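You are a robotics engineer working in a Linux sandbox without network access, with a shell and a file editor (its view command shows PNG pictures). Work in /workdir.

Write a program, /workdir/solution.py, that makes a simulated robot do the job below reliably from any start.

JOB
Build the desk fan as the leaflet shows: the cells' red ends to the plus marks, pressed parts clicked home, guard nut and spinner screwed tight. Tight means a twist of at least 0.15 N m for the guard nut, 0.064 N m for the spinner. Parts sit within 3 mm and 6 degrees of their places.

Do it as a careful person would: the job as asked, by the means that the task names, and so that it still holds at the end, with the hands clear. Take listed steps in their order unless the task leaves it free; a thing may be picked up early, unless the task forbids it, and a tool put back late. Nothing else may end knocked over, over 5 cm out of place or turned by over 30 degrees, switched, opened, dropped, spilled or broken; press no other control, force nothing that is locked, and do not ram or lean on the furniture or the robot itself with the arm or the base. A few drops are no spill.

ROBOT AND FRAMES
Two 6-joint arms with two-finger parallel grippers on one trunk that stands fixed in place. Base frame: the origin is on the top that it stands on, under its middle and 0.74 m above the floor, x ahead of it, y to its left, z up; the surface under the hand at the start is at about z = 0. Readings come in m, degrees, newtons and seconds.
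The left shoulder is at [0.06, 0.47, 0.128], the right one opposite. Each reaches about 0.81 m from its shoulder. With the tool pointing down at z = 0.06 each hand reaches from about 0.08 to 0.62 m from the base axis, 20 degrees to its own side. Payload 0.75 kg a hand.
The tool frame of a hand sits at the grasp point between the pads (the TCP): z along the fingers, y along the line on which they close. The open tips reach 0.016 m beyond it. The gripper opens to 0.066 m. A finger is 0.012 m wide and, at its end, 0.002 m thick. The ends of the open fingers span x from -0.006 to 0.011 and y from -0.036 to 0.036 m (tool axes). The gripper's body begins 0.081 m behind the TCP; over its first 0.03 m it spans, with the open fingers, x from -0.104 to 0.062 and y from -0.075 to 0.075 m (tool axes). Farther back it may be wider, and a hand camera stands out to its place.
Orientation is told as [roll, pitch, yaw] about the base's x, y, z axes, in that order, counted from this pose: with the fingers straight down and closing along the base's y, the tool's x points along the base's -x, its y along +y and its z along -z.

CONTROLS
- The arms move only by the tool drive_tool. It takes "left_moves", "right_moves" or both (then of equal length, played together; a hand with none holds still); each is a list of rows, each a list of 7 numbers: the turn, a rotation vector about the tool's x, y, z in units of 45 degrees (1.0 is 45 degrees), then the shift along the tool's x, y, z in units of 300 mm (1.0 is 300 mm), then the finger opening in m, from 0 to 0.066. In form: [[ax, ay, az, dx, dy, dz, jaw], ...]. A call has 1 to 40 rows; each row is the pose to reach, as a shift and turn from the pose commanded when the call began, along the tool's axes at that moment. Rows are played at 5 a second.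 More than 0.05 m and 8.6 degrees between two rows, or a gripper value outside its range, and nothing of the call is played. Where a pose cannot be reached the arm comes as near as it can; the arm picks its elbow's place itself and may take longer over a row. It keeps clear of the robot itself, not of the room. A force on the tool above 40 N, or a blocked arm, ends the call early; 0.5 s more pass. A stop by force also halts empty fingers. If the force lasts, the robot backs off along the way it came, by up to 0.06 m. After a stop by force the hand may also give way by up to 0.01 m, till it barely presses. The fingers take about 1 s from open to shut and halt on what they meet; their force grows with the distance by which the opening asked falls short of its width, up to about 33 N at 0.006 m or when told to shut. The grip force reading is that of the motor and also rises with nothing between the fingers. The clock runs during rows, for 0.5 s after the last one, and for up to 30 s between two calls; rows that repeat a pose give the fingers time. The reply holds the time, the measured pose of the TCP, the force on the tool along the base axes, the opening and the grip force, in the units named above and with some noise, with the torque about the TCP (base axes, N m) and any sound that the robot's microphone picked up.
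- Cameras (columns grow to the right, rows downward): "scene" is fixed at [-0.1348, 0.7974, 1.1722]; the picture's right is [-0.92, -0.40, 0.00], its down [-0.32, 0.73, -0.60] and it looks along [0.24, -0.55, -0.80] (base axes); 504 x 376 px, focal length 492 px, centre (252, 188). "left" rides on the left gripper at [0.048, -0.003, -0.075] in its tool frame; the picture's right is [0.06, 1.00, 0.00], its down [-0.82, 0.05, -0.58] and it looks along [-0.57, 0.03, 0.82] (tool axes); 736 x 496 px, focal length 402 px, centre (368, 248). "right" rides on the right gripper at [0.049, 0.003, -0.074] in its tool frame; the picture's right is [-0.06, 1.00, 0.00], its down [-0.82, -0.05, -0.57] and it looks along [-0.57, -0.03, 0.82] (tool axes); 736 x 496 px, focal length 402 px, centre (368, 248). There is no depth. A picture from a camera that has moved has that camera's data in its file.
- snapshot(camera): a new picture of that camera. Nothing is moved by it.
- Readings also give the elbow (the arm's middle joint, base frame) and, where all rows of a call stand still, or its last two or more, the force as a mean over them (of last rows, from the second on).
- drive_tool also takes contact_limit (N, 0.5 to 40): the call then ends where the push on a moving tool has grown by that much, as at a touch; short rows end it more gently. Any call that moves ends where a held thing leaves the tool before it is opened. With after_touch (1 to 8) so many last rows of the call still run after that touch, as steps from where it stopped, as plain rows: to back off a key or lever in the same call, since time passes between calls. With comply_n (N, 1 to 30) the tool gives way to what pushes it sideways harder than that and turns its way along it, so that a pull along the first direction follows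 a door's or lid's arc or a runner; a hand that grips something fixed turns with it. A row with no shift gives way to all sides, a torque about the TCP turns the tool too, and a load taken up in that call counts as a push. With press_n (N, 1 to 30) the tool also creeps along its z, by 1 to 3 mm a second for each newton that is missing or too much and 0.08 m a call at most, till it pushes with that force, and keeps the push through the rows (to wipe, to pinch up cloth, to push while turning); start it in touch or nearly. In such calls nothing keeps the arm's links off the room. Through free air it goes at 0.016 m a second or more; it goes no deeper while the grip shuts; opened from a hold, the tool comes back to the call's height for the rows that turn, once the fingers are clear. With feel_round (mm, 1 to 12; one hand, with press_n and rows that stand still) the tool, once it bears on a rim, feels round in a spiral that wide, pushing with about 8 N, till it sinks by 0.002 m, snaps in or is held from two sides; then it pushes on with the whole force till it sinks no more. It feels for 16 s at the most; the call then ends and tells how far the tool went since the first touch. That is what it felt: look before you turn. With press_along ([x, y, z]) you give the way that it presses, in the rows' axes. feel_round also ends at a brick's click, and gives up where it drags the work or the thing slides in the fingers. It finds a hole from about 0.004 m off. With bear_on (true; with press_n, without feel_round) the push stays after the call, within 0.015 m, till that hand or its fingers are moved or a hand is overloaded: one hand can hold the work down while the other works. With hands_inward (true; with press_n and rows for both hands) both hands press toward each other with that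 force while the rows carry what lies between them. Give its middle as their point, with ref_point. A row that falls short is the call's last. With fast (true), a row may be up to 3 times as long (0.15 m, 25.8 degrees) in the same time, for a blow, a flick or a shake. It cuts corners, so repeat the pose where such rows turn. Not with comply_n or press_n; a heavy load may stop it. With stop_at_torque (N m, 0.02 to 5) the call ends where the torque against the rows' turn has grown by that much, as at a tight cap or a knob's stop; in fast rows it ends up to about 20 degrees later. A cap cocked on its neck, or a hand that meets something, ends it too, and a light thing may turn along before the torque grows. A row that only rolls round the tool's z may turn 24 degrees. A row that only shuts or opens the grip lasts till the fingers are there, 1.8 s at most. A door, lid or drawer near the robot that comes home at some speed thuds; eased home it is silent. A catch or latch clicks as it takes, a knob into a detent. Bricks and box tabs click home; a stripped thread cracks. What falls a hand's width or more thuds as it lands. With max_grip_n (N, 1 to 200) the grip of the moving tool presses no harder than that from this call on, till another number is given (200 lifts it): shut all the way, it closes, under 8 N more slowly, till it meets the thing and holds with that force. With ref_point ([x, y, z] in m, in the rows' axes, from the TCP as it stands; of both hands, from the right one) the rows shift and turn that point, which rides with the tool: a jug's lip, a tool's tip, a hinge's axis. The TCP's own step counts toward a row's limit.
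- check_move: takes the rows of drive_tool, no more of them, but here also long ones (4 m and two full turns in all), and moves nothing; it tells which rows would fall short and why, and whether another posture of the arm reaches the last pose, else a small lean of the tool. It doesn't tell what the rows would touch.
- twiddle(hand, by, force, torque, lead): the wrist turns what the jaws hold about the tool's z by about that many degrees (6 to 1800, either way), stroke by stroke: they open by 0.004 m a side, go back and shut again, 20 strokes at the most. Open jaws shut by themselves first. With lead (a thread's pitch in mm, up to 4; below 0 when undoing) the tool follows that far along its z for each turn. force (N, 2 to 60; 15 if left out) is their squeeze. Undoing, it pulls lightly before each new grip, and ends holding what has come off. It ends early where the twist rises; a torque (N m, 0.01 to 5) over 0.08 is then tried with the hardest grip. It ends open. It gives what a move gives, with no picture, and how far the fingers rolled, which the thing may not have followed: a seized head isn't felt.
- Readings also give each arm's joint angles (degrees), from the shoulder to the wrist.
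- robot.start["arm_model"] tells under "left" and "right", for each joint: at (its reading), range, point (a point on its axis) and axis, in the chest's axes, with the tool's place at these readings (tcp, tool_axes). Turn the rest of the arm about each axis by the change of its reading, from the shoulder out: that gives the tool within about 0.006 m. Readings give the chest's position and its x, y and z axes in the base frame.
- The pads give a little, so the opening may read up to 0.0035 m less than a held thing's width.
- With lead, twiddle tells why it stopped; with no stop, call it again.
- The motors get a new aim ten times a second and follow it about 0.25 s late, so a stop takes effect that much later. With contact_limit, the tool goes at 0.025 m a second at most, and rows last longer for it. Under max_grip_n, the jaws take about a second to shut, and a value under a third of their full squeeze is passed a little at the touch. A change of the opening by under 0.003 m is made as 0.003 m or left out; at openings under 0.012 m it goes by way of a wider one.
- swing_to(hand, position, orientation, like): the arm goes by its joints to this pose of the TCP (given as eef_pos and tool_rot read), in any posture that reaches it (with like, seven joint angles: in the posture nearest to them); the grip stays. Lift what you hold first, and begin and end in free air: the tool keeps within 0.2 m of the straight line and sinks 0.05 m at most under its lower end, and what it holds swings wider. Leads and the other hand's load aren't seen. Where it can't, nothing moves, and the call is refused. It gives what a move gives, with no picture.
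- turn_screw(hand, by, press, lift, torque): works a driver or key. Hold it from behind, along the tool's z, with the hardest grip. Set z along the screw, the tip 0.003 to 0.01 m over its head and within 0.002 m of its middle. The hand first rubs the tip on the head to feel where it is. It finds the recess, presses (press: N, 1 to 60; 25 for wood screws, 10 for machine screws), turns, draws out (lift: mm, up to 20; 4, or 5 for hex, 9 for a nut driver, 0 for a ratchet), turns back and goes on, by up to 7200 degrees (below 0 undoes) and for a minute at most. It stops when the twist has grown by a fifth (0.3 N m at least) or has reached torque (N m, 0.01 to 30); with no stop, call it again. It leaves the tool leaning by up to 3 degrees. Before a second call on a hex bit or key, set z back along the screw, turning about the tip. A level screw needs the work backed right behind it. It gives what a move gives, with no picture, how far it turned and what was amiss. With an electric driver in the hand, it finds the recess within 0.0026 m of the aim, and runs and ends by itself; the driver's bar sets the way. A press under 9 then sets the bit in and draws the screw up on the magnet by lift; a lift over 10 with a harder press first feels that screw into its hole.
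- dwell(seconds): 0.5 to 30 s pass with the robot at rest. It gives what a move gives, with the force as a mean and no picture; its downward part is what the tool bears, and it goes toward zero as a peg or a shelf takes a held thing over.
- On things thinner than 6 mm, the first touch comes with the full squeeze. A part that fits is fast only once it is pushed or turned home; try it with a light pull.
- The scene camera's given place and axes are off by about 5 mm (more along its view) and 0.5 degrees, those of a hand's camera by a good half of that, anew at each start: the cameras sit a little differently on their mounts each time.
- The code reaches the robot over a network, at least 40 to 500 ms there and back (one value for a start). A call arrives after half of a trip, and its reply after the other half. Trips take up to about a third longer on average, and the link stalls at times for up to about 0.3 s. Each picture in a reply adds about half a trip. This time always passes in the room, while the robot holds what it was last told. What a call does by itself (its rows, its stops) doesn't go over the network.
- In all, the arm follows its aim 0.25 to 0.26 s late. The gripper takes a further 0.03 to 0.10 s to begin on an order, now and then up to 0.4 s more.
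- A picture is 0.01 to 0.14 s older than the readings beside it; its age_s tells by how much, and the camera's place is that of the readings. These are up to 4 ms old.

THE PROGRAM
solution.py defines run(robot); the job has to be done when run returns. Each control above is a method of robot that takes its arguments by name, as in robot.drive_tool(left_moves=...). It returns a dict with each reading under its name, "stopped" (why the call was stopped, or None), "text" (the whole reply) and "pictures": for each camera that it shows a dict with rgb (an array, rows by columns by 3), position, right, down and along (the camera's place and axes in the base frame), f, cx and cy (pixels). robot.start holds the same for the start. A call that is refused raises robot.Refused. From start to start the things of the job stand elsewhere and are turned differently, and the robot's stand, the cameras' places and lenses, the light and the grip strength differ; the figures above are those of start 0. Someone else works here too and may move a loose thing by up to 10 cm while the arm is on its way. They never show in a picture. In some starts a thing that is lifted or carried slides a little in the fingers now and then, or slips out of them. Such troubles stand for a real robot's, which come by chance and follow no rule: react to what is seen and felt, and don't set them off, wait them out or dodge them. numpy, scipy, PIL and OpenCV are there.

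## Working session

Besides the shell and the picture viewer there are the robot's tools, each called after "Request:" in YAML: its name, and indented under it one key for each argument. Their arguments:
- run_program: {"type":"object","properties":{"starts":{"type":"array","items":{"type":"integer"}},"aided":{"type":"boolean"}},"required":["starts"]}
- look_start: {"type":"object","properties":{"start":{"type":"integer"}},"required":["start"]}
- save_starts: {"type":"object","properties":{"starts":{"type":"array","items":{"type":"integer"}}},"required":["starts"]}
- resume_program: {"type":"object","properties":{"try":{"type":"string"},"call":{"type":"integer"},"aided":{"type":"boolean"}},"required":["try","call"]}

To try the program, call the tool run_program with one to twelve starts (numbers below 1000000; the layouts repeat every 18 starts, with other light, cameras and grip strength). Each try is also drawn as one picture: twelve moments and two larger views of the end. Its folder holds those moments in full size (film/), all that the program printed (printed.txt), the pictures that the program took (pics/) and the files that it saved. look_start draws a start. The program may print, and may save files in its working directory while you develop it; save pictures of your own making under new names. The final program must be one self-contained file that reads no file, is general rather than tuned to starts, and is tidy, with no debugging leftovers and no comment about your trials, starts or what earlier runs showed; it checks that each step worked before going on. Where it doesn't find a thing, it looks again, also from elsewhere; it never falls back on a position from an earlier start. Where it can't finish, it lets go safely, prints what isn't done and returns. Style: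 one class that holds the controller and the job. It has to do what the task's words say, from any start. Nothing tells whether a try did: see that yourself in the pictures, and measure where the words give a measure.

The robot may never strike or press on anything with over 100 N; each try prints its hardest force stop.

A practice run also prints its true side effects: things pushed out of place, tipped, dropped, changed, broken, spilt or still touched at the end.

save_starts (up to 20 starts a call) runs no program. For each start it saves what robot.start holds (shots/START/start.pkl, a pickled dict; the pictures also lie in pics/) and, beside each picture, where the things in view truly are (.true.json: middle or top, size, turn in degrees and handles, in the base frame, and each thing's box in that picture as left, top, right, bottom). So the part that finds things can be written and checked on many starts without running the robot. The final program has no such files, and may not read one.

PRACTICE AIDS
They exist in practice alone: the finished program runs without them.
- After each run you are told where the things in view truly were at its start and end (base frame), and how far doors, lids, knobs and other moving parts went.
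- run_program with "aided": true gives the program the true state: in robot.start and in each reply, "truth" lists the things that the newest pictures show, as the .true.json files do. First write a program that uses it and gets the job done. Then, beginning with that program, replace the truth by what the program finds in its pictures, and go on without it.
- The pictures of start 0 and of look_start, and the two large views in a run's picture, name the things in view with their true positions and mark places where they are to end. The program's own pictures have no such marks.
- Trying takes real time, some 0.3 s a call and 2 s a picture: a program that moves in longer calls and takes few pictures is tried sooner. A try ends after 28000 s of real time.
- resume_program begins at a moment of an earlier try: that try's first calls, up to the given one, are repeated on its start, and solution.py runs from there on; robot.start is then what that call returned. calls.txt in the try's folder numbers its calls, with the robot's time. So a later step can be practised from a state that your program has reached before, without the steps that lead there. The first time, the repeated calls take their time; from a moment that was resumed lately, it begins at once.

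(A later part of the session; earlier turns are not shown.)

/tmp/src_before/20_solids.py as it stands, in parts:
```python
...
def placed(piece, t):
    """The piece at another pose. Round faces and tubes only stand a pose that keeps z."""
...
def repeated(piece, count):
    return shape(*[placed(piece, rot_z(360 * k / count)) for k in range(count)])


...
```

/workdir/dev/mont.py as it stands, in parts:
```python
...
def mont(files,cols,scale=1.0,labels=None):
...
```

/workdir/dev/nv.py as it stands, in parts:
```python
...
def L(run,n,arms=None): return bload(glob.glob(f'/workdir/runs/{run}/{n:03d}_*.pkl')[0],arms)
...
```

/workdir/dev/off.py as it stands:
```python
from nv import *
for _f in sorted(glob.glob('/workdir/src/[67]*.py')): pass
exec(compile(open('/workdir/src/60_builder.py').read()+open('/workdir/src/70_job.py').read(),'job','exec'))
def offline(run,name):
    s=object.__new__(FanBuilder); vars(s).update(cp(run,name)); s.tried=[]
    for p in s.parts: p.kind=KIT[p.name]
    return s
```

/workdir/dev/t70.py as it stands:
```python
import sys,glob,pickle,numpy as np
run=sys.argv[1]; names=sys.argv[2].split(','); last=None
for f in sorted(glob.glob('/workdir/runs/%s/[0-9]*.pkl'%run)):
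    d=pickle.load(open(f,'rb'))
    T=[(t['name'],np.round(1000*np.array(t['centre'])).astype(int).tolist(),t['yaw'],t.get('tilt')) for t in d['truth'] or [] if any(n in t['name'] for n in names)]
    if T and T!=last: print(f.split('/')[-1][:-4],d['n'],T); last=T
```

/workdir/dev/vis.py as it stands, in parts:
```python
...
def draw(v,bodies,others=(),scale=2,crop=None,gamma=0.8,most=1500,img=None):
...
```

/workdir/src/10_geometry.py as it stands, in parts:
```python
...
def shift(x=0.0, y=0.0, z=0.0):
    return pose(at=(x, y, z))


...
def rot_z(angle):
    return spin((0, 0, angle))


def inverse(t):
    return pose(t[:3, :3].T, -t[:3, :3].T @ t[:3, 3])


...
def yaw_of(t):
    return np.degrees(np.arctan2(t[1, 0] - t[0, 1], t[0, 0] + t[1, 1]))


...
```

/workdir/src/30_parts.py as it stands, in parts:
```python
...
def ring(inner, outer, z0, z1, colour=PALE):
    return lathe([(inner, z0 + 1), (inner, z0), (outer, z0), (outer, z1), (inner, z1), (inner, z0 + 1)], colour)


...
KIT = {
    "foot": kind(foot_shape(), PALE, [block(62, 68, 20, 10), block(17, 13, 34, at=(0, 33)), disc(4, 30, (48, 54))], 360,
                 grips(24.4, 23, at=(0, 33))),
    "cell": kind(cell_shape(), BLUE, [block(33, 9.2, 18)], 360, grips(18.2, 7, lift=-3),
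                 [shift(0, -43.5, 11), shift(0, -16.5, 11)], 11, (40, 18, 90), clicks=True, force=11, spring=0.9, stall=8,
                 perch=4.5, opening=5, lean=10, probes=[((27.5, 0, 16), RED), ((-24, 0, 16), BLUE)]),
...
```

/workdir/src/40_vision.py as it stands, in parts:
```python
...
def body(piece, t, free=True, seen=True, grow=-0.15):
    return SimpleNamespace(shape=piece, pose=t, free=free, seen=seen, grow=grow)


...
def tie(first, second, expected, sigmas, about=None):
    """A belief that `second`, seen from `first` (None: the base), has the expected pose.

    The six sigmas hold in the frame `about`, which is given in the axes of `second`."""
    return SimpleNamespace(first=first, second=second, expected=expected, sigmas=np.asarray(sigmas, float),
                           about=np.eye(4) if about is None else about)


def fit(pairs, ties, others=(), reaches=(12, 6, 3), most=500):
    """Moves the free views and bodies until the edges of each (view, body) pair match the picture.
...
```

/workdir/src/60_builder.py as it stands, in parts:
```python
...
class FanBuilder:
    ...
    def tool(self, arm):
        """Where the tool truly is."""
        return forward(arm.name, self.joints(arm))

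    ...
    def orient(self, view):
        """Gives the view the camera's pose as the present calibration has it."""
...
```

Request:
run_program:
  starts: [293,296,301,304,297,298,311,314]
  aided: true

```text
start 293: the program ran to its end; ended at 1861 s after 1046 calls; force stops 0; side effects: none; picture: runs/032_start293/film.png
truly, at the start (base frame, m): weighted foot middle [0.15, 0.071, 0.017], turned 6.0 degrees; back guard middle [0.406, 0.25, 0.022], turned -89.0 degrees; three-blade propeller middle [0.326, 0.472, 0.01], turned 86.0 degrees; front guard middle [0.415, -0.115, 0.021], turned -90.0 degrees; long cell middle [0.213, 0.499, 0.009], turned -108.0 degrees; long cell middle [0.181, 0.234, 0.009], turned -121.0 degrees; battery lid middle [0.426, 0.077, 0.009], turned -105.0 degrees; speed knob middle [0.233, 0.382, 0.007], turned -114.0 degrees; yoke middle [0.317, 0.072, 0.029], turned 4.0 degrees; motor pod middle [0.335, -0.258, 0.044], turned -101.0 degrees; guard nut middle [0.599, -0.236, 0.006], turned -115.0 degrees; spinner middle [0.287, -0.392, 0.008], turned 151.0 degrees; rim clip middle [0.324, -0.344, 0.007], turned 96.0 degrees; rim clip middle [0.549, -0.228, 0.007], turned -178.0 degrees; centre cap middle [0.387, -0.427, 0.005], turned -112.0 degrees; yoke rest middle [0.275, -0.065, 0.006], turned -90.0 degrees
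truly, at the end (base frame, m): weighted foot middle [0.235, 0.035, 0.017], turned 177.0 degrees; back guard middle [0.233, 0.002, 0.114], turned 177.0 degrees; three-blade propeller middle [0.229, 0.004, 0.119], turned 58.0 degrees; front guard middle [0.233, 0.002, 0.145], turned 177.0 degrees; battery lid middle [0.236, 0.065, 0.024], turned -4.0 degrees; speed knob middle [0.183, -0.016, 0.029], turned -175.0 degrees; yoke middle [0.233, 0.002, 0.05], turned 177.0 degrees; motor pod middle [0.233, 0.002, 0.092], turned 177.0 degrees; guard nut middle [0.233, 0.002, 0.101], turned 12.0 degrees; spinner middle [0.233, 0.002, 0.137], turned -72.0 degrees; rim clip middle [0.309, -0.002, 0.135], turned 159.0 degrees; centre cap middle [0.233, 0.002, 0.165], turned -33.0 degrees; scent cap middle [0.365, 0.615, 0.007], turned -90.0 degrees; long cell rest middle [0.275, 0.205, 0.004], turned -90.0 degrees; back grille middle [0.445, 0.63, 0.015], turned -90.0 degrees; short cell middle [0.32, 0.725, 0.013], turned -90.0 degrees
The fan is built.

start 296: the program ran to its end; ended at 1711 s after 1039 calls; force stops 0; side effects: none; picture: runs/032_start296/film.png
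truly, at the start (base frame, m): weighted foot middle [0.373, 0.076, 0.017], turned -4.0 degrees; back guard middle [0.415, 0.255, 0.022], turned -90.0 degrees; three-blade propeller middle [0.373, 0.47, 0.01], turned -154.0 degrees; front guard middle [0.397, -0.116, 0.021], turned 94.0 degrees; long cell middle [0.239, -0.007, 0.009], turned -170.0 degrees; long cell middle [0.096, 0.349, 0.009], turned 115.0 degrees; battery lid middle [0.219, 0.306, 0.009], turned -38.0 degrees; speed knob middle [0.253, 0.404, 0.007], turned -64.0 degrees; yoke middle [0.097, -0.217, 0.029], turned -6.0 degrees; motor pod middle [0.499, -0.337, 0.044], turned -109.0 degrees; guard nut middle [0.17, -0.169, 0.006], turned 176.0 degrees; spinner middle [0.429, -0.243, 0.008], turned -82.0 degrees; rim clip middle [0.342, -0.38, 0.007], turned -129.0 degrees; rim clip middle [0.359, -0.238, 0.007], turned 120.0 degrees; centre cap middle [0.104, 0.011, 0.005], turned 165.0 degrees; long cell rest middle [0.275, 0.205, 0.004], turned -90.0 degrees
truly, at the end (base frame, m): weighted foot middle [0.25, 0.031, 0.017], turned 180.0 degrees; back guard middle [0.25, -0.001, 0.114], turned 180.0 degrees; three-blade propeller middle [0.25, -0.006, 0.119], turned 180.0 degrees; front guard middle [0.25, 0.0, 0.145], turned 10.0 degrees; battery lid middle [0.251, 0.061, 0.024], turned 0.0 degrees; speed knob middle [0.202, -0.022, 0.029], turned -124.0 degrees; yoke middle [0.25, -0.002, 0.05], turned 0.0 degrees; guard nut middle [0.25, -0.002, 0.101], turned 165.0 degrees; spinner middle [0.25, -0.002, 0.137], turned -72.0 degrees; rim clip middle [0.327, -0.002, 0.135], turned -147.0 degrees; rim clip middle [0.173, -0.001, 0.135], turned -100.0 degrees; centre cap middle [0.25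, 0.0, 0.165], turned -157.0 degrees; scent pad middle [0.31, 0.58, 0.005], turned -90.0 degrees; scent cap middle [0.365, 0.615, 0.007], turned -90.0 degrees; speed wheel middle [0.31, 0.65, 0.006], turned -90.0 degrees; long cell rest middle [0.275, 0.205, 0.004], turned -90.0 degrees
Trouble with placing the foot: the cell slipped out of the fingers.
Trouble with fitting the cap: the cap is not where it was.
The fan is built.

start 301: the program ran to its end; ended at 1844 s after 1135 calls; force stops 0; side effects: none; picture: runs/032_start301/film.png
truly, at the start (base frame, m): weighted foot middle [0.403, 0.028, 0.017], turned -98.0 degrees; back guard middle [0.451, 0.209, 0.022], turned -87.0 degrees; three-blade propeller middle [0.513, 0.402, 0.01], turned 150.0 degrees; front guard middle [0.452, -0.17, 0.021], turned -89.0 degrees; long cell middle [0.197, -0.003, 0.009], turned -37.0 degrees; long cell middle [0.282, 0.425, 0.009], turned 131.0 degrees; battery lid middle [0.198, 0.292, 0.009], turned 109.0 degrees; speed knob middle [0.254, 0.17, 0.007], turned 73.0 degrees; yoke middle [0.244, -0.125, 0.029], turned 135.0 degrees; motor pod middle [0.13, -0.173, 0.044], turned 39.0 degrees; guard nut middle [0.568, -0.248, 0.006], turned -97.0 degrees; spinner middle [0.251, -0.212, 0.008], turned -19.0 degrees; rim clip middle [0.296, -0.459, 0.007], turned 50.0 degrees; rim clip middle [0.414, -0.477, 0.007], turned -136.0 degrees; centre cap middle [0.429, -0.312, 0.005], turned -152.0 degrees; long cell rest middle [0.325, 0.155, 0.004], turned -90.0 degrees
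truly, at the end (base frame, m): weighted foot middle [0.241, 0.032, 0.017], turned 174.0 degrees; back guard middle [0.238, -0.001, 0.114], turned 175.0 degrees; three-blade propeller middle [0.237, -0.005, 0.119], turned 174.0 degrees; front guard middle [0.237, -0.001, 0.145], turned -5.0 degrees; battery lid middle [0.244, 0.062, 0.024], turned 174.0 degrees; yoke middle [0.238, -0.001, 0.05], turned -6.0 degrees; motor pod middle [0.238, -0.001, 0.092], turned -6.0 degrees; rim clip middle [0.161, 0.006, 0.135], turned 52.0 degrees; rim clip middle [0.314, -0.008, 0.135], turned -148.0 degrees; centre cap middle [0.237, -0.001, 0.165], turned -95.0 degrees; short cell middle [0.37, 0.675, 0.013], turned -90.0 degrees; short cell rest middle [0.37, 0.675, 0.004], turned 0.0 degrees; back grille middle [0.495, 0.58, 0.015], turned -90.0 degrees; long cell rest middle [0.325, 0.155, 0.004], turned -90.0 degrees; handle cover middle [0.48, 0.675, 0.01], turned -93.0 degrees; yoke rest middle [0.325, -0.115, 0.006], turned -90.0 degrees
Trouble with fitting the second cell: the cell slipped out of the fingers.
Trouble with fitting the second clip: the clip does not go in.
The fan is built.

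start 304: the program ran to its end; ended at 1808 s after 1025 calls; force stops 0; side effects: none; picture: runs/032_start304/film.png
truly, at the start (base frame, m): weighted foot middle [0.444, 0.002, 0.017], turned -93.0 degrees; back guard middle [0.465, 0.205, 0.022], turned -90.0 degrees; three-blade propeller middle [0.509, 0.446, 0.01], turned -45.0 degrees; front guard middle [0.438, -0.193, 0.021], turned -95.0 degrees; long cell middle [0.198, 0.238, 0.009], turned -69.0 degrees; long cell middle [0.19, 0.138, 0.009], turned 165.0 degrees; battery lid middle [0.18, -0.006, 0.009], turned 5.0 degrees; speed knob middle [0.323, 0.005, 0.007], turned -126.0 degrees; yoke middle [0.169, -0.218, 0.029], turned -68.0 degrees; motor pod middle [0.238, -0.119, 0.044], turned -22.0 degrees; guard nut middle [0.292, -0.344, 0.006], turned 60.0 degrees; spinner middle [0.208, -0.305, 0.008], turned 3.0 degrees; rim clip middle [0.494, -0.351, 0.007], turned -137.0 degrees; rim clip middle [0.238, -0.213, 0.007], turned 107.0 degrees; centre cap middle [0.604, -0.264, 0.005], turned 13.0 degrees; long cell rest middle [0.325, 0.155, 0.004], turned -90.0 degrees
truly, at the end (base frame, m): weighted foot middle [0.225, 0.028, 0.017], turned 180.0 degrees; back guard middle [0.224, -0.005, 0.114], turned 180.0 degrees; three-blade propeller middle [0.228, -0.004, 0.119], turned -60.0 degrees; front guard middle [0.224, -0.005, 0.145], turned 180.0 degrees; battery lid middle [0.225, 0.058, 0.024], turned 180.0 degrees; speed knob middle [0.176, -0.026, 0.029], turned -104.0 degrees; yoke middle [0.224, -0.005, 0.05], turned 180.0 degrees; motor pod middle [0.224, -0.005, 0.092], turned 0.0 degrees; guard nut middle [0.224, -0.005, 0.101], turned 95.0 degrees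; spinner middle [0.224, -0.005, 0.137], turned -22.0 degrees; rim clip middle [0.301, -0.006, 0.135], turned -157.0 degrees; rim clip middle [0.147, -0.005, 0.135], turned 47.0 degrees; centre cap middle [0.224, -0.005, 0.165], turned 75.0 degrees; scent cap middle [0.415, 0.565, 0.007], turned -90.0 degrees; back grille middle [0.495, 0.58, 0.015], turned -90.0 degrees; long cell rest middle [0.325, 0.155, 0.004], turned -90.0 degrees
The fan is built.

start 297: the program ran to its end; ended at 1824 s after 1120 calls; force stops 0; side effects: none; picture: runs/032_start297/film.png
truly, at the start (base frame, m): weighted foot middle [0.365, 0.026, 0.017], turned -98.0 degrees; back guard middle [0.465, 0.205, 0.022], turned -90.0 degrees; three-blade propeller middle [0.561, 0.434, 0.01], turned 77.0 degrees; front guard middle [0.437, -0.183, 0.021], turned -92.0 degrees; long cell middle [0.299, 0.41, 0.009], turned 176.0 degrees; long cell middle [0.351, 0.261, 0.009], turned 179.0 degrees; battery lid middle [0.217, 0.074, 0.009], turned 4.0 degrees; speed knob middle [0.224, 0.146, 0.007], turned 136.0 degrees; yoke middle [0.224, -0.126, 0.029], turned -4.0 degrees; motor pod middle [0.377, -0.458, 0.044], turned -30.0 degrees; guard nut middle [0.536, -0.329, 0.006], turned 59.0 degrees; spinner middle [0.307, -0.192, 0.008], turned -138.0 degrees; rim clip middle [0.302, -0.323, 0.007], turned -129.0 degrees; rim clip middle [0.49, -0.053, 0.007], turned 107.0 degrees; centre cap middle [0.444, -0.328, 0.005], turned -131.0 degrees; yoke rest middle [0.325, -0.115, 0.006], turned -90.0 degrees
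truly, at the end (base frame, m): weighted foot middle [0.238, 0.028, 0.017], turned 172.0 degrees; back guard middle [0.233, -0.005, 0.114], turned 172.0 degrees; three-blade propeller middle [0.23, -0.002, 0.119], turned 53.0 degrees; front guard middle [0.233, -0.005, 0.145], turned -8.0 degrees; battery lid middle [0.242, 0.058, 0.024], turned -8.0 degrees; speed knob middle [0.183, -0.019, 0.029], turned 111.0 degrees; yoke middle [0.234, -0.004, 0.05], turned -7.0 degrees; motor pod middle [0.234, -0.004, 0.092], turned -7.0 degrees; guard nut middle [0.234, -0.004, 0.101], turned 84.0 degrees; spinner middle [0.234, -0.004, 0.137], turned -122.0 degrees; rim clip middle [0.31, -0.015, 0.135], turned -172.0 degrees; rim clip middle [0.157, 0.006, 0.135], turned 59.0 degrees; centre cap middle [0.233, -0.005, 0.165], turned -80.0 degrees; scent cap middle [0.415, 0.565, 0.007], turned -90.0 degrees; back grille middle [0.495, 0.58, 0.015], turned -90.0 degrees; long cell rest middle [0.325, 0.155, 0.004], turned -90.0 degrees
Trouble with fitting the propeller: the propeller does not go in.
The fan is built.

start 298: the program ran to its end; ended at 1860 s after 1072 calls; force stops 0; side effects: none; picture: runs/032_start298/film.png
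truly, at the start (base frame, m): weighted foot middle [0.435, 0.082, 0.017], turned -80.0 degrees; back guard middle [0.465, 0.255, 0.022], turned -90.0 degrees; three-blade propeller middle [0.523, 0.423, 0.01], turned 101.0 degrees; front guard middle [0.456, -0.11, 0.021], turned 91.0 degrees; long cell middle [0.352, 0.294, 0.009], turned -32.0 degrees; long cell middle [0.282, 0.013, 0.009], turned -90.0 degrees; battery lid middle [0.257, 0.436, 0.009], turned 24.0 degrees; speed knob middle [0.383, 0.423, 0.007], turned -23.0 degrees; yoke middle [0.211, 0.187, 0.029], turned -35.0 degrees; motor pod middle [0.627, -0.21, 0.044], turned 14.0 degrees; guard nut middle [0.234, -0.046, 0.006], turned -103.0 degrees; spinner middle [0.47, -0.302, 0.008], turned -158.0 degrees; rim clip middle [0.378, -0.417, 0.007], turned 3.0 degrees; rim clip middle [0.291, -0.282, 0.007], turned -53.0 degrees; centre cap middle [0.265, -0.143, 0.005], turned 121.0 degrees; long cell rest middle [0.325, 0.205, 0.004], turned -90.0 degrees
truly, at the end (base frame, m): weighted foot middle [0.242, 0.031, 0.017], turned 179.0 degrees; back guard middle [0.241, -0.002, 0.114], turned 178.0 degrees; three-blade propeller middle [0.244, -0.001, 0.119], turned -61.0 degrees; front guard middle [0.241, -0.003, 0.145], turned 178.0 degrees; battery lid middle [0.242, 0.061, 0.024], turned -1.0 degrees; yoke middle [0.241, -0.002, 0.05], turned -1.0 degrees; motor pod middle [0.241, -0.002, 0.092], turned -2.0 degrees; guard nut middle [0.241, -0.002, 0.101], turned -127.0 degrees; spinner middle [0.241, -0.002, 0.137], turned -112.0 degrees; rim clip middle [0.318, -0.004, 0.135], turned 2.0 degrees; centre cap middle [0.241, -0.003, 0.165], turned 157.0 degrees; scent cap middle [0.415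, 0.615, 0.007], turned -90.0 degrees; speed wheel middle [0.36, 0.65, 0.006], turned -90.0 degrees; long cell rest middle [0.325, 0.205, 0.004], turned -90.0 degrees; back grille middle [0.495, 0.63, 0.015], turned -90.0 degrees; short cell middle [0.37, 0.725, 0.013], turned -90.0 degrees
The fan is built.

start 311: the program ran to its end; ended at 1814 s after 1111 calls; force stops 2, the hardest at 40 N; side effects: none; picture: runs/032_start311/film.png
truly, at the start (base frame, m): weighted foot middle [0.15, 0.071, 0.017], turned 6.0 degrees; back guard middle [0.406, 0.25, 0.022], turned -89.0 degrees; three-blade propeller middle [0.326, 0.472, 0.01], turned 87.0 degrees; front guard middle [0.415, -0.115, 0.021], turned -90.0 degrees; long cell middle [0.213, 0.499, 0.009], turned -108.0 degrees; long cell middle [0.181, 0.234, 0.009], turned -121.0 degrees; battery lid middle [0.426, 0.077, 0.009], turned -105.0 degrees; speed knob middle [0.233, 0.382, 0.007], turned -114.0 degrees; yoke middle [0.317, 0.072, 0.029], turned 4.0 degrees; motor pod middle [0.335, -0.258, 0.044], turned -101.0 degrees; guard nut middle [0.599, -0.236, 0.006], turned -115.0 degrees; spinner middle [0.287, -0.392, 0.008], turned 151.0 degrees; rim clip middle [0.324, -0.344, 0.007], turned 96.0 degrees; rim clip middle [0.549, -0.228, 0.007], turned -178.0 degrees; centre cap middle [0.387, -0.427, 0.005], turned -112.0 degrees; yoke rest middle [0.275, -0.065, 0.006], turned -90.0 degrees
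truly, at the end (base frame, m): weighted foot middle [0.234, 0.036, 0.017], turned 177.0 degrees; back guard middle [0.232, 0.003, 0.114], turned 178.0 degrees; three-blade propeller middle [0.229, 0.005, 0.119], turned 58.0 degrees; front guard middle [0.232, 0.003, 0.145], turned 178.0 degrees; battery lid middle [0.235, 0.066, 0.024], turned -3.0 degrees; yoke middle [0.232, 0.003, 0.05], turned -3.0 degrees; motor pod middle [0.232, 0.003, 0.092], turned 177.0 degrees; guard nut middle [0.232, 0.003, 0.101], turned -2.0 degrees; spinner middle [0.232, 0.003, 0.137], turned -169.0 degrees; rim clip middle [0.155, 0.006, 0.135], turned 73.0 degrees; rim clip middle [0.309, 0.0, 0.135], turned 160.0 degrees; centre cap middle [0.232, 0.003, 0.165], turned -33.0 degrees; scent cap middle [0.365, 0.615, 0.007], turned -90.0 degrees; long cell rest middle [0.275, 0.205, 0.004], turned -90.0 degrees; back grille middle [0.445, 0.63, 0.015], turned -90.0 degrees; short cell middle [0.32, 0.725, 0.013], turned -90.0 degrees
Trouble with fitting the second cell: the cell sits askew.
Trouble with fitting the second cell: the cell sits askew.
The fan is built.

start 314: the program ran to its end; ended at 1736 s after 1032 calls; force stops 0; side effects: none; picture: runs/032_start314/film.png
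truly, at the start (base frame, m): weighted foot middle [0.373, 0.076, 0.017], turned -4.0 degrees; back guard middle [0.415, 0.255, 0.022], turned -90.0 degrees; three-blade propeller middle [0.373, 0.47, 0.01], turned -154.0 degrees; front guard middle [0.397, -0.116, 0.021], turned 94.0 degrees; long cell middle [0.239, -0.007, 0.009], turned -170.0 degrees; long cell middle [0.096, 0.349, 0.009], turned 115.0 degrees; battery lid middle [0.219, 0.306, 0.009], turned -38.0 degrees; speed knob middle [0.253, 0.404, 0.007], turned -64.0 degrees; yoke middle [0.097, -0.217, 0.029], turned -6.0 degrees; motor pod middle [0.499, -0.337, 0.044], turned -109.0 degrees; guard nut middle [0.17, -0.169, 0.006], turned 176.0 degrees; spinner middle [0.429, -0.243, 0.008], turned -82.0 degrees; rim clip middle [0.342, -0.38, 0.007], turned -129.0 degrees; rim clip middle [0.359, -0.238, 0.007], turned 120.0 degrees; centre cap middle [0.104, 0.011, 0.005], turned 165.0 degrees; long cell rest middle [0.275, 0.205, 0.004], turned -90.0 degrees
truly, at the end (base frame, m): weighted foot middle [0.254, 0.026, 0.017], turned 176.0 degrees; back guard middle [0.251, -0.007, 0.114], turned 175.0 degrees; three-blade propeller middle [0.251, -0.011, 0.119], turned 176.0 degrees; front guard middle [0.251, -0.007, 0.145], turned -5.0 degrees; battery lid middle [0.256, 0.056, 0.024], turned -4.0 degrees; speed knob middle [0.202, -0.024, 0.029], turned -125.0 degrees; yoke middle [0.251, -0.007, 0.05], turned -4.0 degrees; guard nut middle [0.251, -0.007, 0.101], turned 126.0 degrees; spinner middle [0.251, -0.007, 0.137], turned -77.0 degrees; rim clip middle [0.328, -0.013, 0.135], turned -153.0 degrees; rim clip middle [0.174, 0.0, 0.135], turned -104.0 degrees; centre cap middle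 [0.251, -0.007, 0.165], turned -160.0 degrees; scent pad middle [0.31, 0.58, 0.005], turned -90.0 degrees; scent cap middle [0.365, 0.615, 0.007], turned -90.0 degrees; speed wheel middle [0.31, 0.65, 0.006], turned -90.0 degrees; long cell rest middle [0.275, 0.205, 0.004], turned -90.0 degrees
The fan is built.
```

```bash
cd /workdir; sed -n '/===== frontguard0/,/===== cap0/p' runs/032_start296/dev.txt | cut -c1-220 | head -50; cd dev; python t70.py 032_start296 "front guard" | tail -8 | cut -c1-150
```

```text
[838 t1401 r1580 p119] ===== frontguard0
[838 t1401 r1580 p119] choose front guard [ 397.9 -110.4    0. ] right lean 0 gap 58 score 13.5 q [ 47.  33.  77.   0.  70. -47.]
[840 t1408 r1587 p120]   sight front guard 0.94 0.93 500  [ 0.3 -0.1 -0.1]
[842 t1410 r1589 p121]   sight front guard 0.89 0.87 500  [0.1 0.2 0. ]
[850 t1419 r1599 p122]   held 0.87 500 [ 0.  -0.1  0.6  0.2 -0.3  0.1] gap 36.4
[852 t1425 r1607 p123]   fan  foot 0.82/28 knob 0.59/41 yoke 0.53/152 back  0.93/237 prope 0.32/62 spinn 0.69/131 [-0.  -0.3  0.2  0.5]
[854 t1428 r1612 p124]   held 0.76 500 [ 0.7  0.2 -0.1  0.1  0.7 -0. ] gap 36.4
[854 t1428 r1612 p124]   fan  lid 0.52/126 back  0.85/350 prope 0.35/23 spinn 0.62/16 [ 0.1  0.2 -0.1 -0.3]
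[856 t1430 r1615 p125]   held 0.73 500 [ 0.2  0.2 -0.   0.1 -0.1 -0.1] gap 36.4
[856 t1430 r1615 p125]   fan  lid 0.46/127 back  0.83/350 prope 0.12/17 [ 0.1 -0.5 -0.   0.1]
[868 t1444 r1631 p125]   sink 12 [ 1.2 -0.1 -0.4]
[878 t1456 r1656 p125]   push r 3 [ 0.3 -0.3  1.6] F [2. 9. 8.] 8.1(0.7) t(0.4) 4.4(0.3) 3.6(0.1) 3.3(0.6) 3.0(1.5) t(1.3) 2.9(1.2) t(0.7)
[882 t1461 r1662 p126]   fan  lid 0.64/124 back  0.79/230 front 0.81/350 [-0.3  0.3  0.2 -0.4] miss front guard [-1.2 -0.4  0.3  0.  -0.2  0. ] rise 0.0
[882 t1461 r1662 p126]   truth foot [0.25, 0.032] 180.0 [('front guard', 1, 33, 145, -171), ('spinner', 0, 33, 137, 108)]
[882 t1461 r1662 p126] ===== clip0
[882 t1461 r1663 p126] choose clip [ 361.9 -233.4    0. ] right lean 0 gap 35 score 14.0 q [ 38.  17. 109.   0.  54.  -1.]
[884 t1466 r1667 p127]   sight clip 0.77 1.00 102  [-0.   0.7 -0. ]
[886 t1468 r1670 p128]   sight clip 0.85 1.00 127  [-0.3 -0.1 -0. ]
[895 t1477 r1678 p129]   held 0.88 67 [ 0.   0.1  0.1  0.   0.  -0. ] gap 14.0
[897 t1484 r1686 p130]   fan  foot 0.60/192 lid 0.40/84 knob 0.69/154 yoke 0.67/125 pod 0.70/53 back  0.85/246 front 0.91/350 [ 0.5 -0.3 -0.4  0.4]
[899 t1487 r1690 p131]   held 0.85 67 [-0. -0. -0.  0. -0.  0.] gap 14.0
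[899 t1487 r1690 p131]   fan  foot 0.59/107 knob 0.44/41 back  0.86/251 front 0.85/350 [ 0.4  0.5 -0.1 -0.2]
[903 t1490 r1695 p132]   held 0.88 67 [-0. -0.  0. -0. -0.  0.] gap 14.0
[903 t1490 r1695 p132]   fan  foot 0.47/99 knob 0.50/46 back  0.87/212 front 0.87/350 [-0.1 -0.4  0.   0. ]
[915 t1505 r1717 p132]   push r 3 [0.1 0.  1.5] F [ 1.  5. 11.] 8.3(1.2) t(0.5) 1.8(0.3) 1.8(0.2) 1.7(0.1) 1.8(0.1)
[919 t1510 r1725 p133]   fan  foot 0.63/113 knob 0.55/31 back  0.83/202 front 0.82/342 clip 0.63/114 [-0.1  0.  -0.   0. ] miss clip [-0.3 -0.4  0.  -0.1  0.2  0. ] rise 2.2
[919 t1510 r1725 p133] pinch 1
[923 t1528 r1736 p134]   fan  foot 0.99/157 knob 0.83/161 yoke 0.75/51 pod 0.77/81 back  0.81/258 nut 0.59/51 spinn 0.91/68 front 0.74/309 clip 0.94/78 [-1.1 -0.2  0.7 -0.4]
[925 t1532 r1738 p134]   trim [ 0.1 -0.9 -1.4] [0.9 0.1 0.7] q [-94.  16. 137. 137.  70. 108.] sag [ 0.2 -0.8 -0.7  0.3  0.7  0.2]
[926 t1533 r1739 p134]   trim [0.9 0.1 0.7] [-0.1 -0.6  1.2] q [-94.  16. 137. 138.  70. 107.] sag [ 0.1 -0.7 -0.7 -0.   0.6  0.4]
[927 t1534 r1740 p134]   trim [-0.1 -0.6  1.2] [ 0.3 -0.2  0.5] q [-94.  16. 137. 137.  70. 107.] sag [ 0.1 -0.7 -0.7 -0.1  0.6  0.3]
[928 t1534 r1741 p135]   fan  foot 0.97/106 knob 0.88/163 pod 0.41/78 back  0.76/274 nut 0.79/33 spinn 0.86/65 front 0.73/318 clip 0.91/79 [-0.1  0.1  0.4 -0.3]
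[930 t1537 r1743 p135]   trim [-0.6  0.  -3.1] [0.4 0.3 0.6] q [-91.  18. 134. 140.  68. 108.] sag [ 0.  -0.8 -0.8 -0.1  0.8  0.2]
[931 t1538 r1744 p135]   trim [0.4 0.3 0.6] [-0.4 -0.3  1.3] q [-92.  18. 134. 140.  68. 108.] sag [ 0.1 -0.8 -0.7 -0.1  0.7  0.2]
[932 t1540 r1744 p135]   trim [-0.4 -0.3  1.3] [-0.2 -0.5  0.2] q [-91.  18. 134. 140.  68. 108.] sag [ 0.  -0.8 -0.7 -0.3  0.7  0.3]
   #933 drive_tool {'heard': 'snap'}
[933 t1545 r1757 p135]   jaw 22.0 moved [0.2 0.  0.3] F [-0.  0.  0.] 33.2
[935 t1548 r1762 p135]   jaw 46.1 moved [ 0.1 -0.1  0.1] F [ 0.  2. -0.] 0.1
[936 t1550 r1763 p135] pinched 0
[936 t1550 r1763 p135]   truth foot [0.25, 0.032] 180.0 [('front guard', 1, 33, 145, -171), ('clip', 77, 33, 137, 81)]
[936 t1550 r1763 p135] ===== clip1
[936 t1550 r1763 p135] choose clip [ 345.8 -375.4    0. ] right lean 0 gap 35 score 14.0 q [ 18.   4. 128.   0.  48.  -1.]
[940 t1563 r1772 p136]   sight clip 0.80 1.00 101  [ 0.8 -0.2 -0. ]
[942 t1565 r1773 p137]   sight clip 0.84 1.00 128  [-0.  0. -0.]
[949 t1572 r1781 p138]   held 0.86 65 [ 0.1  0.  -0.1 -0.1  0.  -0. ] gap 13.7
[951 t1576 r1786 p139]   fan  foot 0.50/198 lid 0.27/75 yoke 0.55/38 pod 0.81/26 back  0.93/149 front 0.80/272 [ 0.4  0.  -1.2  0.5]
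[953 t1580 r1791 p140]   held 0.77 65 [-0.1  0.  -0.  -0.  -0.  -0. ] gap 13.7
[953 t1580 r1791 p140]   fan  foot 0.65/113 back  0.83/177 front 0.73/350 [-0.1  0.5 -0.1  0.1]
[959 t1586 r1797 p141]   held 0.72 65 [-0.  0.  0. -0. -0. -0.] gap 13.7
[959 t1586 r1798 p141]   fan  foot 0.63/114 back  0.87/134 front 0.78/350 [-0.  -0.1 -0.  -0. ]
001_l_survey 5 [('front guard', [397, -116, 21], 94.0, 0)]
122_r_frontguard0 850 [('front guard', [394, -119, 50], 94.0, 1)]
123_r_frontguard0 852 [('front guard', [223, -70, 207], 5.0, 1)]
124_r_frontguard0 854 [('front guard', [250, -1, 182], 5.0, 0)]
125_r_frontguard0 856 [('front guard', [249, 0, 166], 5.0, 1)]
126_r_frontguard0 882 [('front guard', [249, -1, 145], 9.0, 0)]
142_r_clip1 972 [('front guard', [249, -2, 145], 9.0, 0)]
```

```bash
cd /workdir/dev; cat nv.py | head -40; cat t47.py; cat t65.py
```

```text
from pfit import *
TRUE = {'weighted foot':'foot','long cell':'cell','battery lid':'lid','speed knob':'knob','yoke':'yoke','motor pod':'pod','back guard':'back guard','guard nut':'nut','three-blade propeller':'propeller','spinner':'spinner','front guard':'front guard','rim clip':'clip','centre cap':'cap'}
def nload(f, arms=None):
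    d=pickle.load(open(f,'rb')); v=make_view(d['pic']); v.d=d; v.raw=d['pic']['rgb']; v.name=os.path.basename(f)[:-4]
    v.arm=arms[d['arm']['name']] if arms else SimpleNamespace(**d['arm']); v.joints=d['joints']; v.gap=d['gap']; return reorient(v)
def reorient(v):
    a=v.arm; v.tool,v.read=forward(a.name,v.joints+a.offsets[:6]),camera_of(a,v.joints); v.pose=v.read.copy(); v.mask=finger_mask(v,v.tool,v.gap); v.sigmas=2*SIGHT_SIGMAS
    return v
def files(run,pat='*'): return sorted(glob.glob(f'/workdir/runs/{run}*/[0-9][0-9][0-9]_{pat}.pkl'))
def nearest(v,name):
    return min([p for p in v.d['parts'] if p[0]==name],key=lambda p:norm(project(v,p[2][:3,3])-(368,170)))[2]
_bal={}
def bload(f, arms=None):
    """with white balance from the run's first picture of that hand"""
    v=nload(f,arms); key=(os.path.dirname(f),v.arm.name)
    if key not in _bal:
        if 'balance' in v.d['arm']: _bal[key]=v.d['arm']['balance']
        else: w=nload(sorted(glob.glob(key[0]+'/[0-9][0-9][0-9]_%s_*.pkl'%v.arm.name[0]))[0]); _bal[key]=white_balance(w,w.tool,w.gap)
    v.image=make_view(v.d['pic'],_bal[key]).image; return v
def L(run,n,arms=None): return bload(glob.glob(f'/workdir/runs/{run}/{n:03d}_*.pkl')[0],arms)
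class U(pickle.Unpickler):
    def find_class(s,m,n):
        try: return super().find_class(m,n)
        except Exception: return SimpleNamespace
def cp(run,name): return U(open(f'/workdir/runs/{run}/cp_{name}.pkl','rb')).load()
from off import *
# overlay of fan fit in stored looks: t47.py run cols n...
run=sys.argv[1]; ims=[]
for n in sys.argv[3:]:
    v=L(run,int(n)); v=FanBuilder.orient(None,v)
    nxt=L(run,int(n)+1)
    fan=[p for p in nxt.d['parts'] if p[1]=='fitted' and p[0] in v.d['fan']]
    bs=[body(KIT[p[0]].built,p[2]) for p in fan]
    held=[body(KIT[v.d['held']].shape,v.tool@nxt.d['arm']['grip'])] if v.d['held'] and nxt.d['held'] else []
    ims.append(draw(v,bs+held,scale=1.3,most=300))
cv2.imwrite('m1.png',mont(ims,int(sys.argv[2]),1))
from nv import *
ims=[];names=[]
for a in sys.argv[2:]:
    run,n=a.split(':'); v=L(run,int(n)); ims.append(cv2.resize(np.ascontiguousarray(v.raw[:,:,::-1]),None,fx=0.7,fy=0.7,interpolation=cv2.INTER_AREA)); names.append(run[-3:]+' '+v.name)
cv2.imwrite('/workdir/dev/m1.png',mont(ims,int(sys.argv[1]),1,names))
```

```bash
cd /workdir/dev; cat > t74.py <<'EOF'
from off import *
run='032_start296'; ims=[]
for n in (120,121,124,126):
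    v=L(run,n); v=FanBuilder.orient(None,v); nxt=L(run,n+1)
    if v.d['held']: bs=[body(KIT['front guard'].shape,v.tool@nxt.d['arm']['grip'])]
    else: bs=[body(KIT['front guard'].shape,[p for p in nxt.d['parts'] if p[0]=='front guard'][0][2])]
    ims.append(draw(v,bs,scale=1.0,most=300))
cv2.imwrite('m1.png',mont(ims,2,1))
EOF
python t74.py
```

```text
(no output)
```

View /workdir/dev/m1.png

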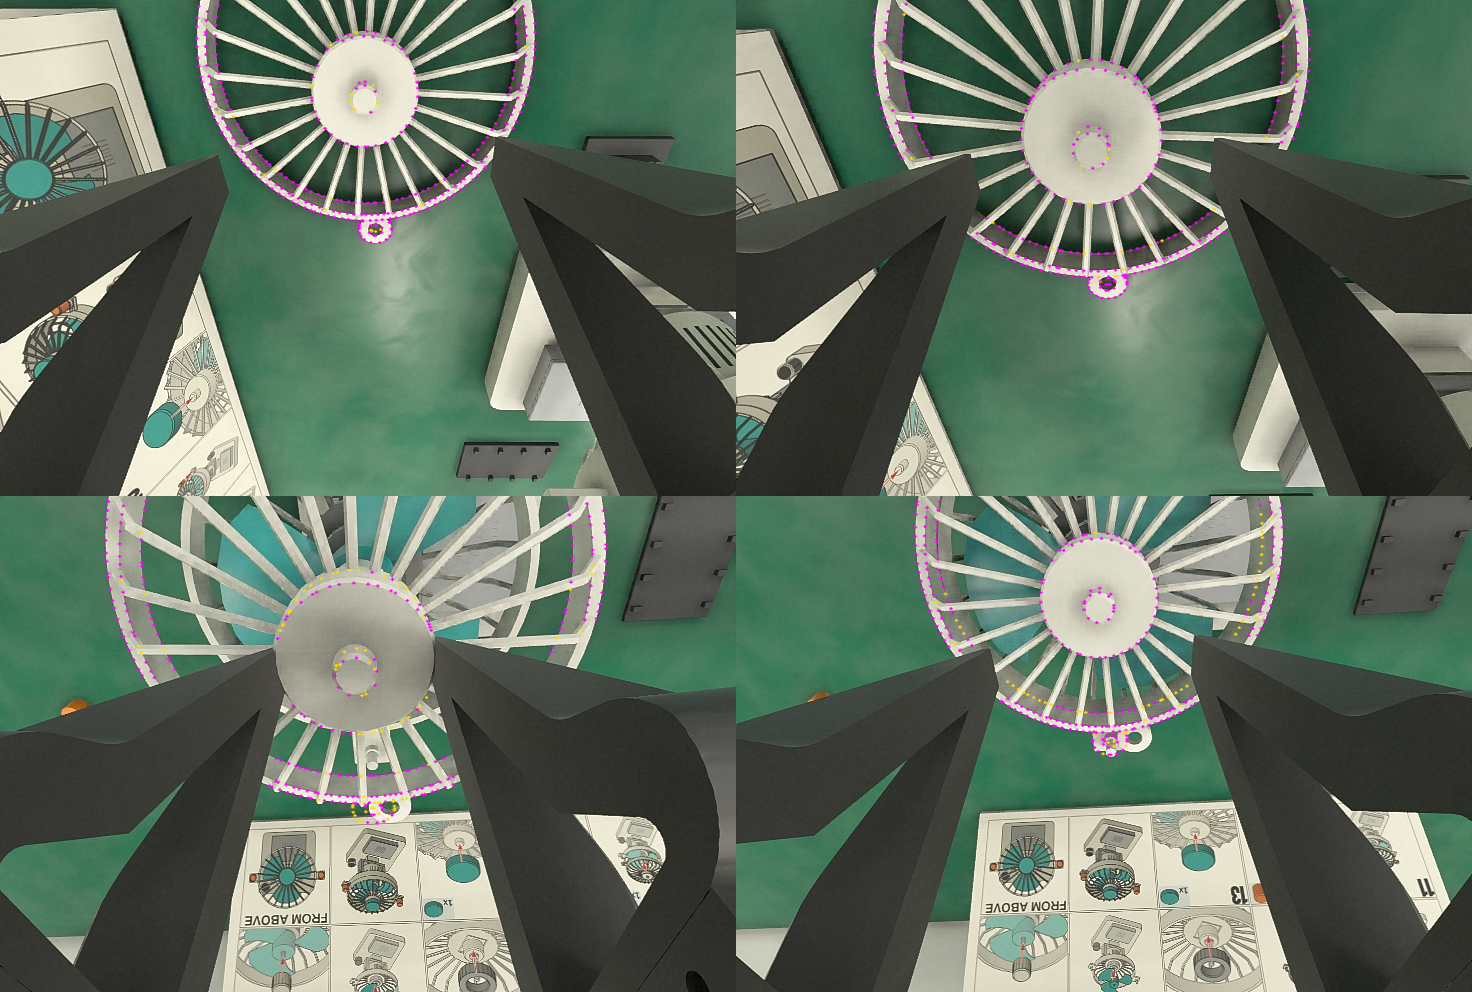

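```bash
cd /workdir/dev; sed -n 1,60p ../src/20_solids.py | grep -n "def \|return SimpleNamespace" ; cat > t75.py <<'EOF'
from off import *
import time
key=repeated(placed(ring(3.7, 8.6, 0, 4.0), shift(77.0)), 2)
def scan(v,t):
    v.pose,v.free=v.read.copy(),False; out=[]
    for a in range(-88,90,4):
        item=body(key,t@rot_z(a))
        f=fit([(v,item)],[tie(None,item,item.pose,(0.4,0.4,0.4,0.2,0.2,3))],reaches=(12,6,3))[0]
        if f.count>15: out.append((f.share,f.outline,f.count,yaw_of(inverse(t)@item.pose),a))
    return out
for run in sorted(glob.glob('/workdir/runs/03[02]_start*')):
    run=os.path.basename(run); line=run[-3:]
    for f in sorted(glob.glob(f'/workdir/runs/{run}/*_frontguard0.pkl')):
        n=int(os.path.basename(f)[:3]); v=L(run,n); v=FanBuilder.orient(None,v)
        try: nxt=L(run,n+1)
        except IndexError: continue
        if v.d['held'] and nxt.d['held']: t=v.tool@nxt.d['arm']['grip']; w='H'
        elif v.d['held']: t=v.tool@v.d['arm']['grip']; w='H'
        else:
            p=[p for p in nxt.d['parts'] if p[0]=='front guard'][0]; t=p[2]; w='F' if p[1]=='fitted' else 'M'
        t0=time.time(); o=scan(v,t); z=[x for x in o if x[4]==0]; far=[x for x in o if abs(x[3])>3]
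        line+=' | %s %s/%s'%(w,'%.2f,%d@%.1f'%(z[0][0],z[0][2],z[0][3]) if z else '-', '%.2f@%.0f'%(max(far)[0],max(far)[3]) if far else '-')
    print(line,'%.2f'%(time.time()-t0))
EOF
OMP_NUM_THREADS=1 python t75.py
```

```text
10:def shape(*pieces, edges=(), limbs=(), hulls=(), tubes=()):
11:    def stack(own, name, width):
15:    return SimpleNamespace(edges=edges, limbs=stack(limbs, "limbs", 7), tubes=stack(tubes, "tubes", 6),
20:def placed(piece, t):
31:def repeated(piece, count):
35:def line(start, end, normal_a=UP, normal_b=UP, colour=PALE, crease=True):
43:def rectangle(x0, x1, y0, y1, z):
47:def outline(corners, colour=ANY):
52:def opening(x0, x1, y0, y1, z, slope=90.0, above=0.0):Traceback (most recent call last):
  File "/workdir/dev/t75.py", line 14, in <module>
    n=int(os.path.basename(f)[:3]); v=L(run,n); v=FanBuilder.orient(None,v)
ValueError: invalid literal for int() with base 10: 'cp_'
```

```bash
cd /workdir/dev; sed -i 's#/\*_frontguard0.pkl#/[0-9]*_frontguard0.pkl#' t75.py; OMP_NUM_THREADS=1 python t75.py | sed 's/0\././g'
```

```text
271 | M .81,117@.0/.39@9 | M .78,117@.0/.35@13 | H .70,117@-.0/.32@14 | H .70,117@.0/.41@14 | H .71,117@.0/.42@13 | H .75,117@.0/.33@15 | F .78,117@.0/.26@9 .64
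275 .65
277 | M .77,117@.0/.32@9 | M .81,118@-.0/.31@13 | H .60,117@.0/.28@27 | H .72,117@-.0/.53@-59 | H .73,117@.0/.36@4 | H .69,117@.0/.25@-15 | F .71,117@-.0/.25@-8 .59
278 .59
279 | M .78,117@-.0/.31@9 | M .79,117@.0/.29@9 | H .68,118@-.0/.34@9 | H .71,116@4.0/.71@4 | H .75,116@4.1/.75@4 | H .73,116@4.1/.77@4 | H .73,116@4.2/.73@4 | M .81,117@.0/.34@9 | M .82,117@.0/.33@-9 | M .83,117@-.0/.31@9 | H .71,118@-.0/.36@9 | H .69,118@.0/.47@-13 | H .75,118@.0/.50@9 | H .66,118@.0/.49@-4 | F .81,117@-.0/.30@-9 .63
281 | M .78,118@-.0/.46@56 | M .75,117@-.0/.38@4 | H .67,116@-.0/.44@27 | H .71,116@.0/.33@-37 | H .66,116@.0/.33@-37 | H .67,116@.0/.33@-37 | F .78,117@.1/.50@-49 .40
283 | M .83,117@.0/.36@9 | M .82,117@-.0/.32@9 | H .69,117@-.0/.36@9 | H .71,117@.0/.57@53 | H .70,117@.0/.55@54 | H .72,117@.0/.43@-4 | F .84,117@-.0/.29@9 .52
286 | M .79,117@-.0/.34@56 | M .81,118@.0/.30@9 | H .72,117@-.0/.30@32 | H .67,117@.0/.56@-60 | H .69,117@.0/.28@-26 | H .70,117@.0/.29@-27 | F .83,117@.0/.35@-47 .57
293 | M .81,118@-.0/.50@53 | M .82,117@-.0/.29@-51 | H .64,116@.0/.29@25 | H .70,116@.0/.44@-60 | H .69,116@.0/.33@-37 | H .68,116@.0/.28@27 | F .80,117@-.0/.27@9 .57
296 | M .82,117@.0/.38@9 | M .80,117@.0/.43@4 | H .70,116@-.0/.41@4 | H .40,116@.1/.74@5 | H .41,116@.9/.74@5 | H .30,116@2.4/.75@5 | F .65,117@.1/.78@9 .57
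297 | M .79,117@.0/.32@9 | M .79,117@-.0/.29@9 | H .69,117@-.0/.34@14 | H .66,117@.0/.40@-15 | H .73,117@.0/.65@52 | H .67,117@.0/.47@14 | F .79,117@-.0/.31@8 .45
298 | M .77,117@.0/.34@13 | M .76,117@.0/.30@13 | H .70,116@-.0/.35@4 | H .67,116@.0/.42@-13 | H .72,116@-.0/.46@13 | H .68,116@-.0/.40@4 | F .70,117@-.0/.26@9 .61
301 | M .81,117@.0/.32@9 | M .79,118@.0/.29@-9 | H .74,118@-.0/.40@32 | H .71,118@.0/.54@57 | H .71,118@-.0/.49@4 | H .71,118@-.0/.42@4 | F .83,117@-.0/.28@9 .66
304 | M .81,117@.0/.35@9 | M .82,118@.0/.36@26 | H .67,117@.0/.53@-35 | H .69,117@.0/.48@-59 | H .65,117@.0/.53@-36 | H .63,117@.1/.35@-36 | F .83,118@.0/.44@-62 .48
311 | M .74,117@.0/.34@9 | M .75,118@.0/.38@13 | H .63,117@-.0/.43@-35 | H .69,116@.8/.43@-57 | H .73,116@.1/.40@-36 | H .69,116@.1/.44@-36 | F .76,117@.0/.26@-9 .46
314 | M .83,117@.0/.40@9 | M .83,117@-.0/.35@12 | H .76,118@.0/.39@4 | H .72,118@.0/.33@-65 | H .79,118@-.0/.46@4 | H .76,118@.0/.31@31 | F .83,117@.0/.29@9 .50
```

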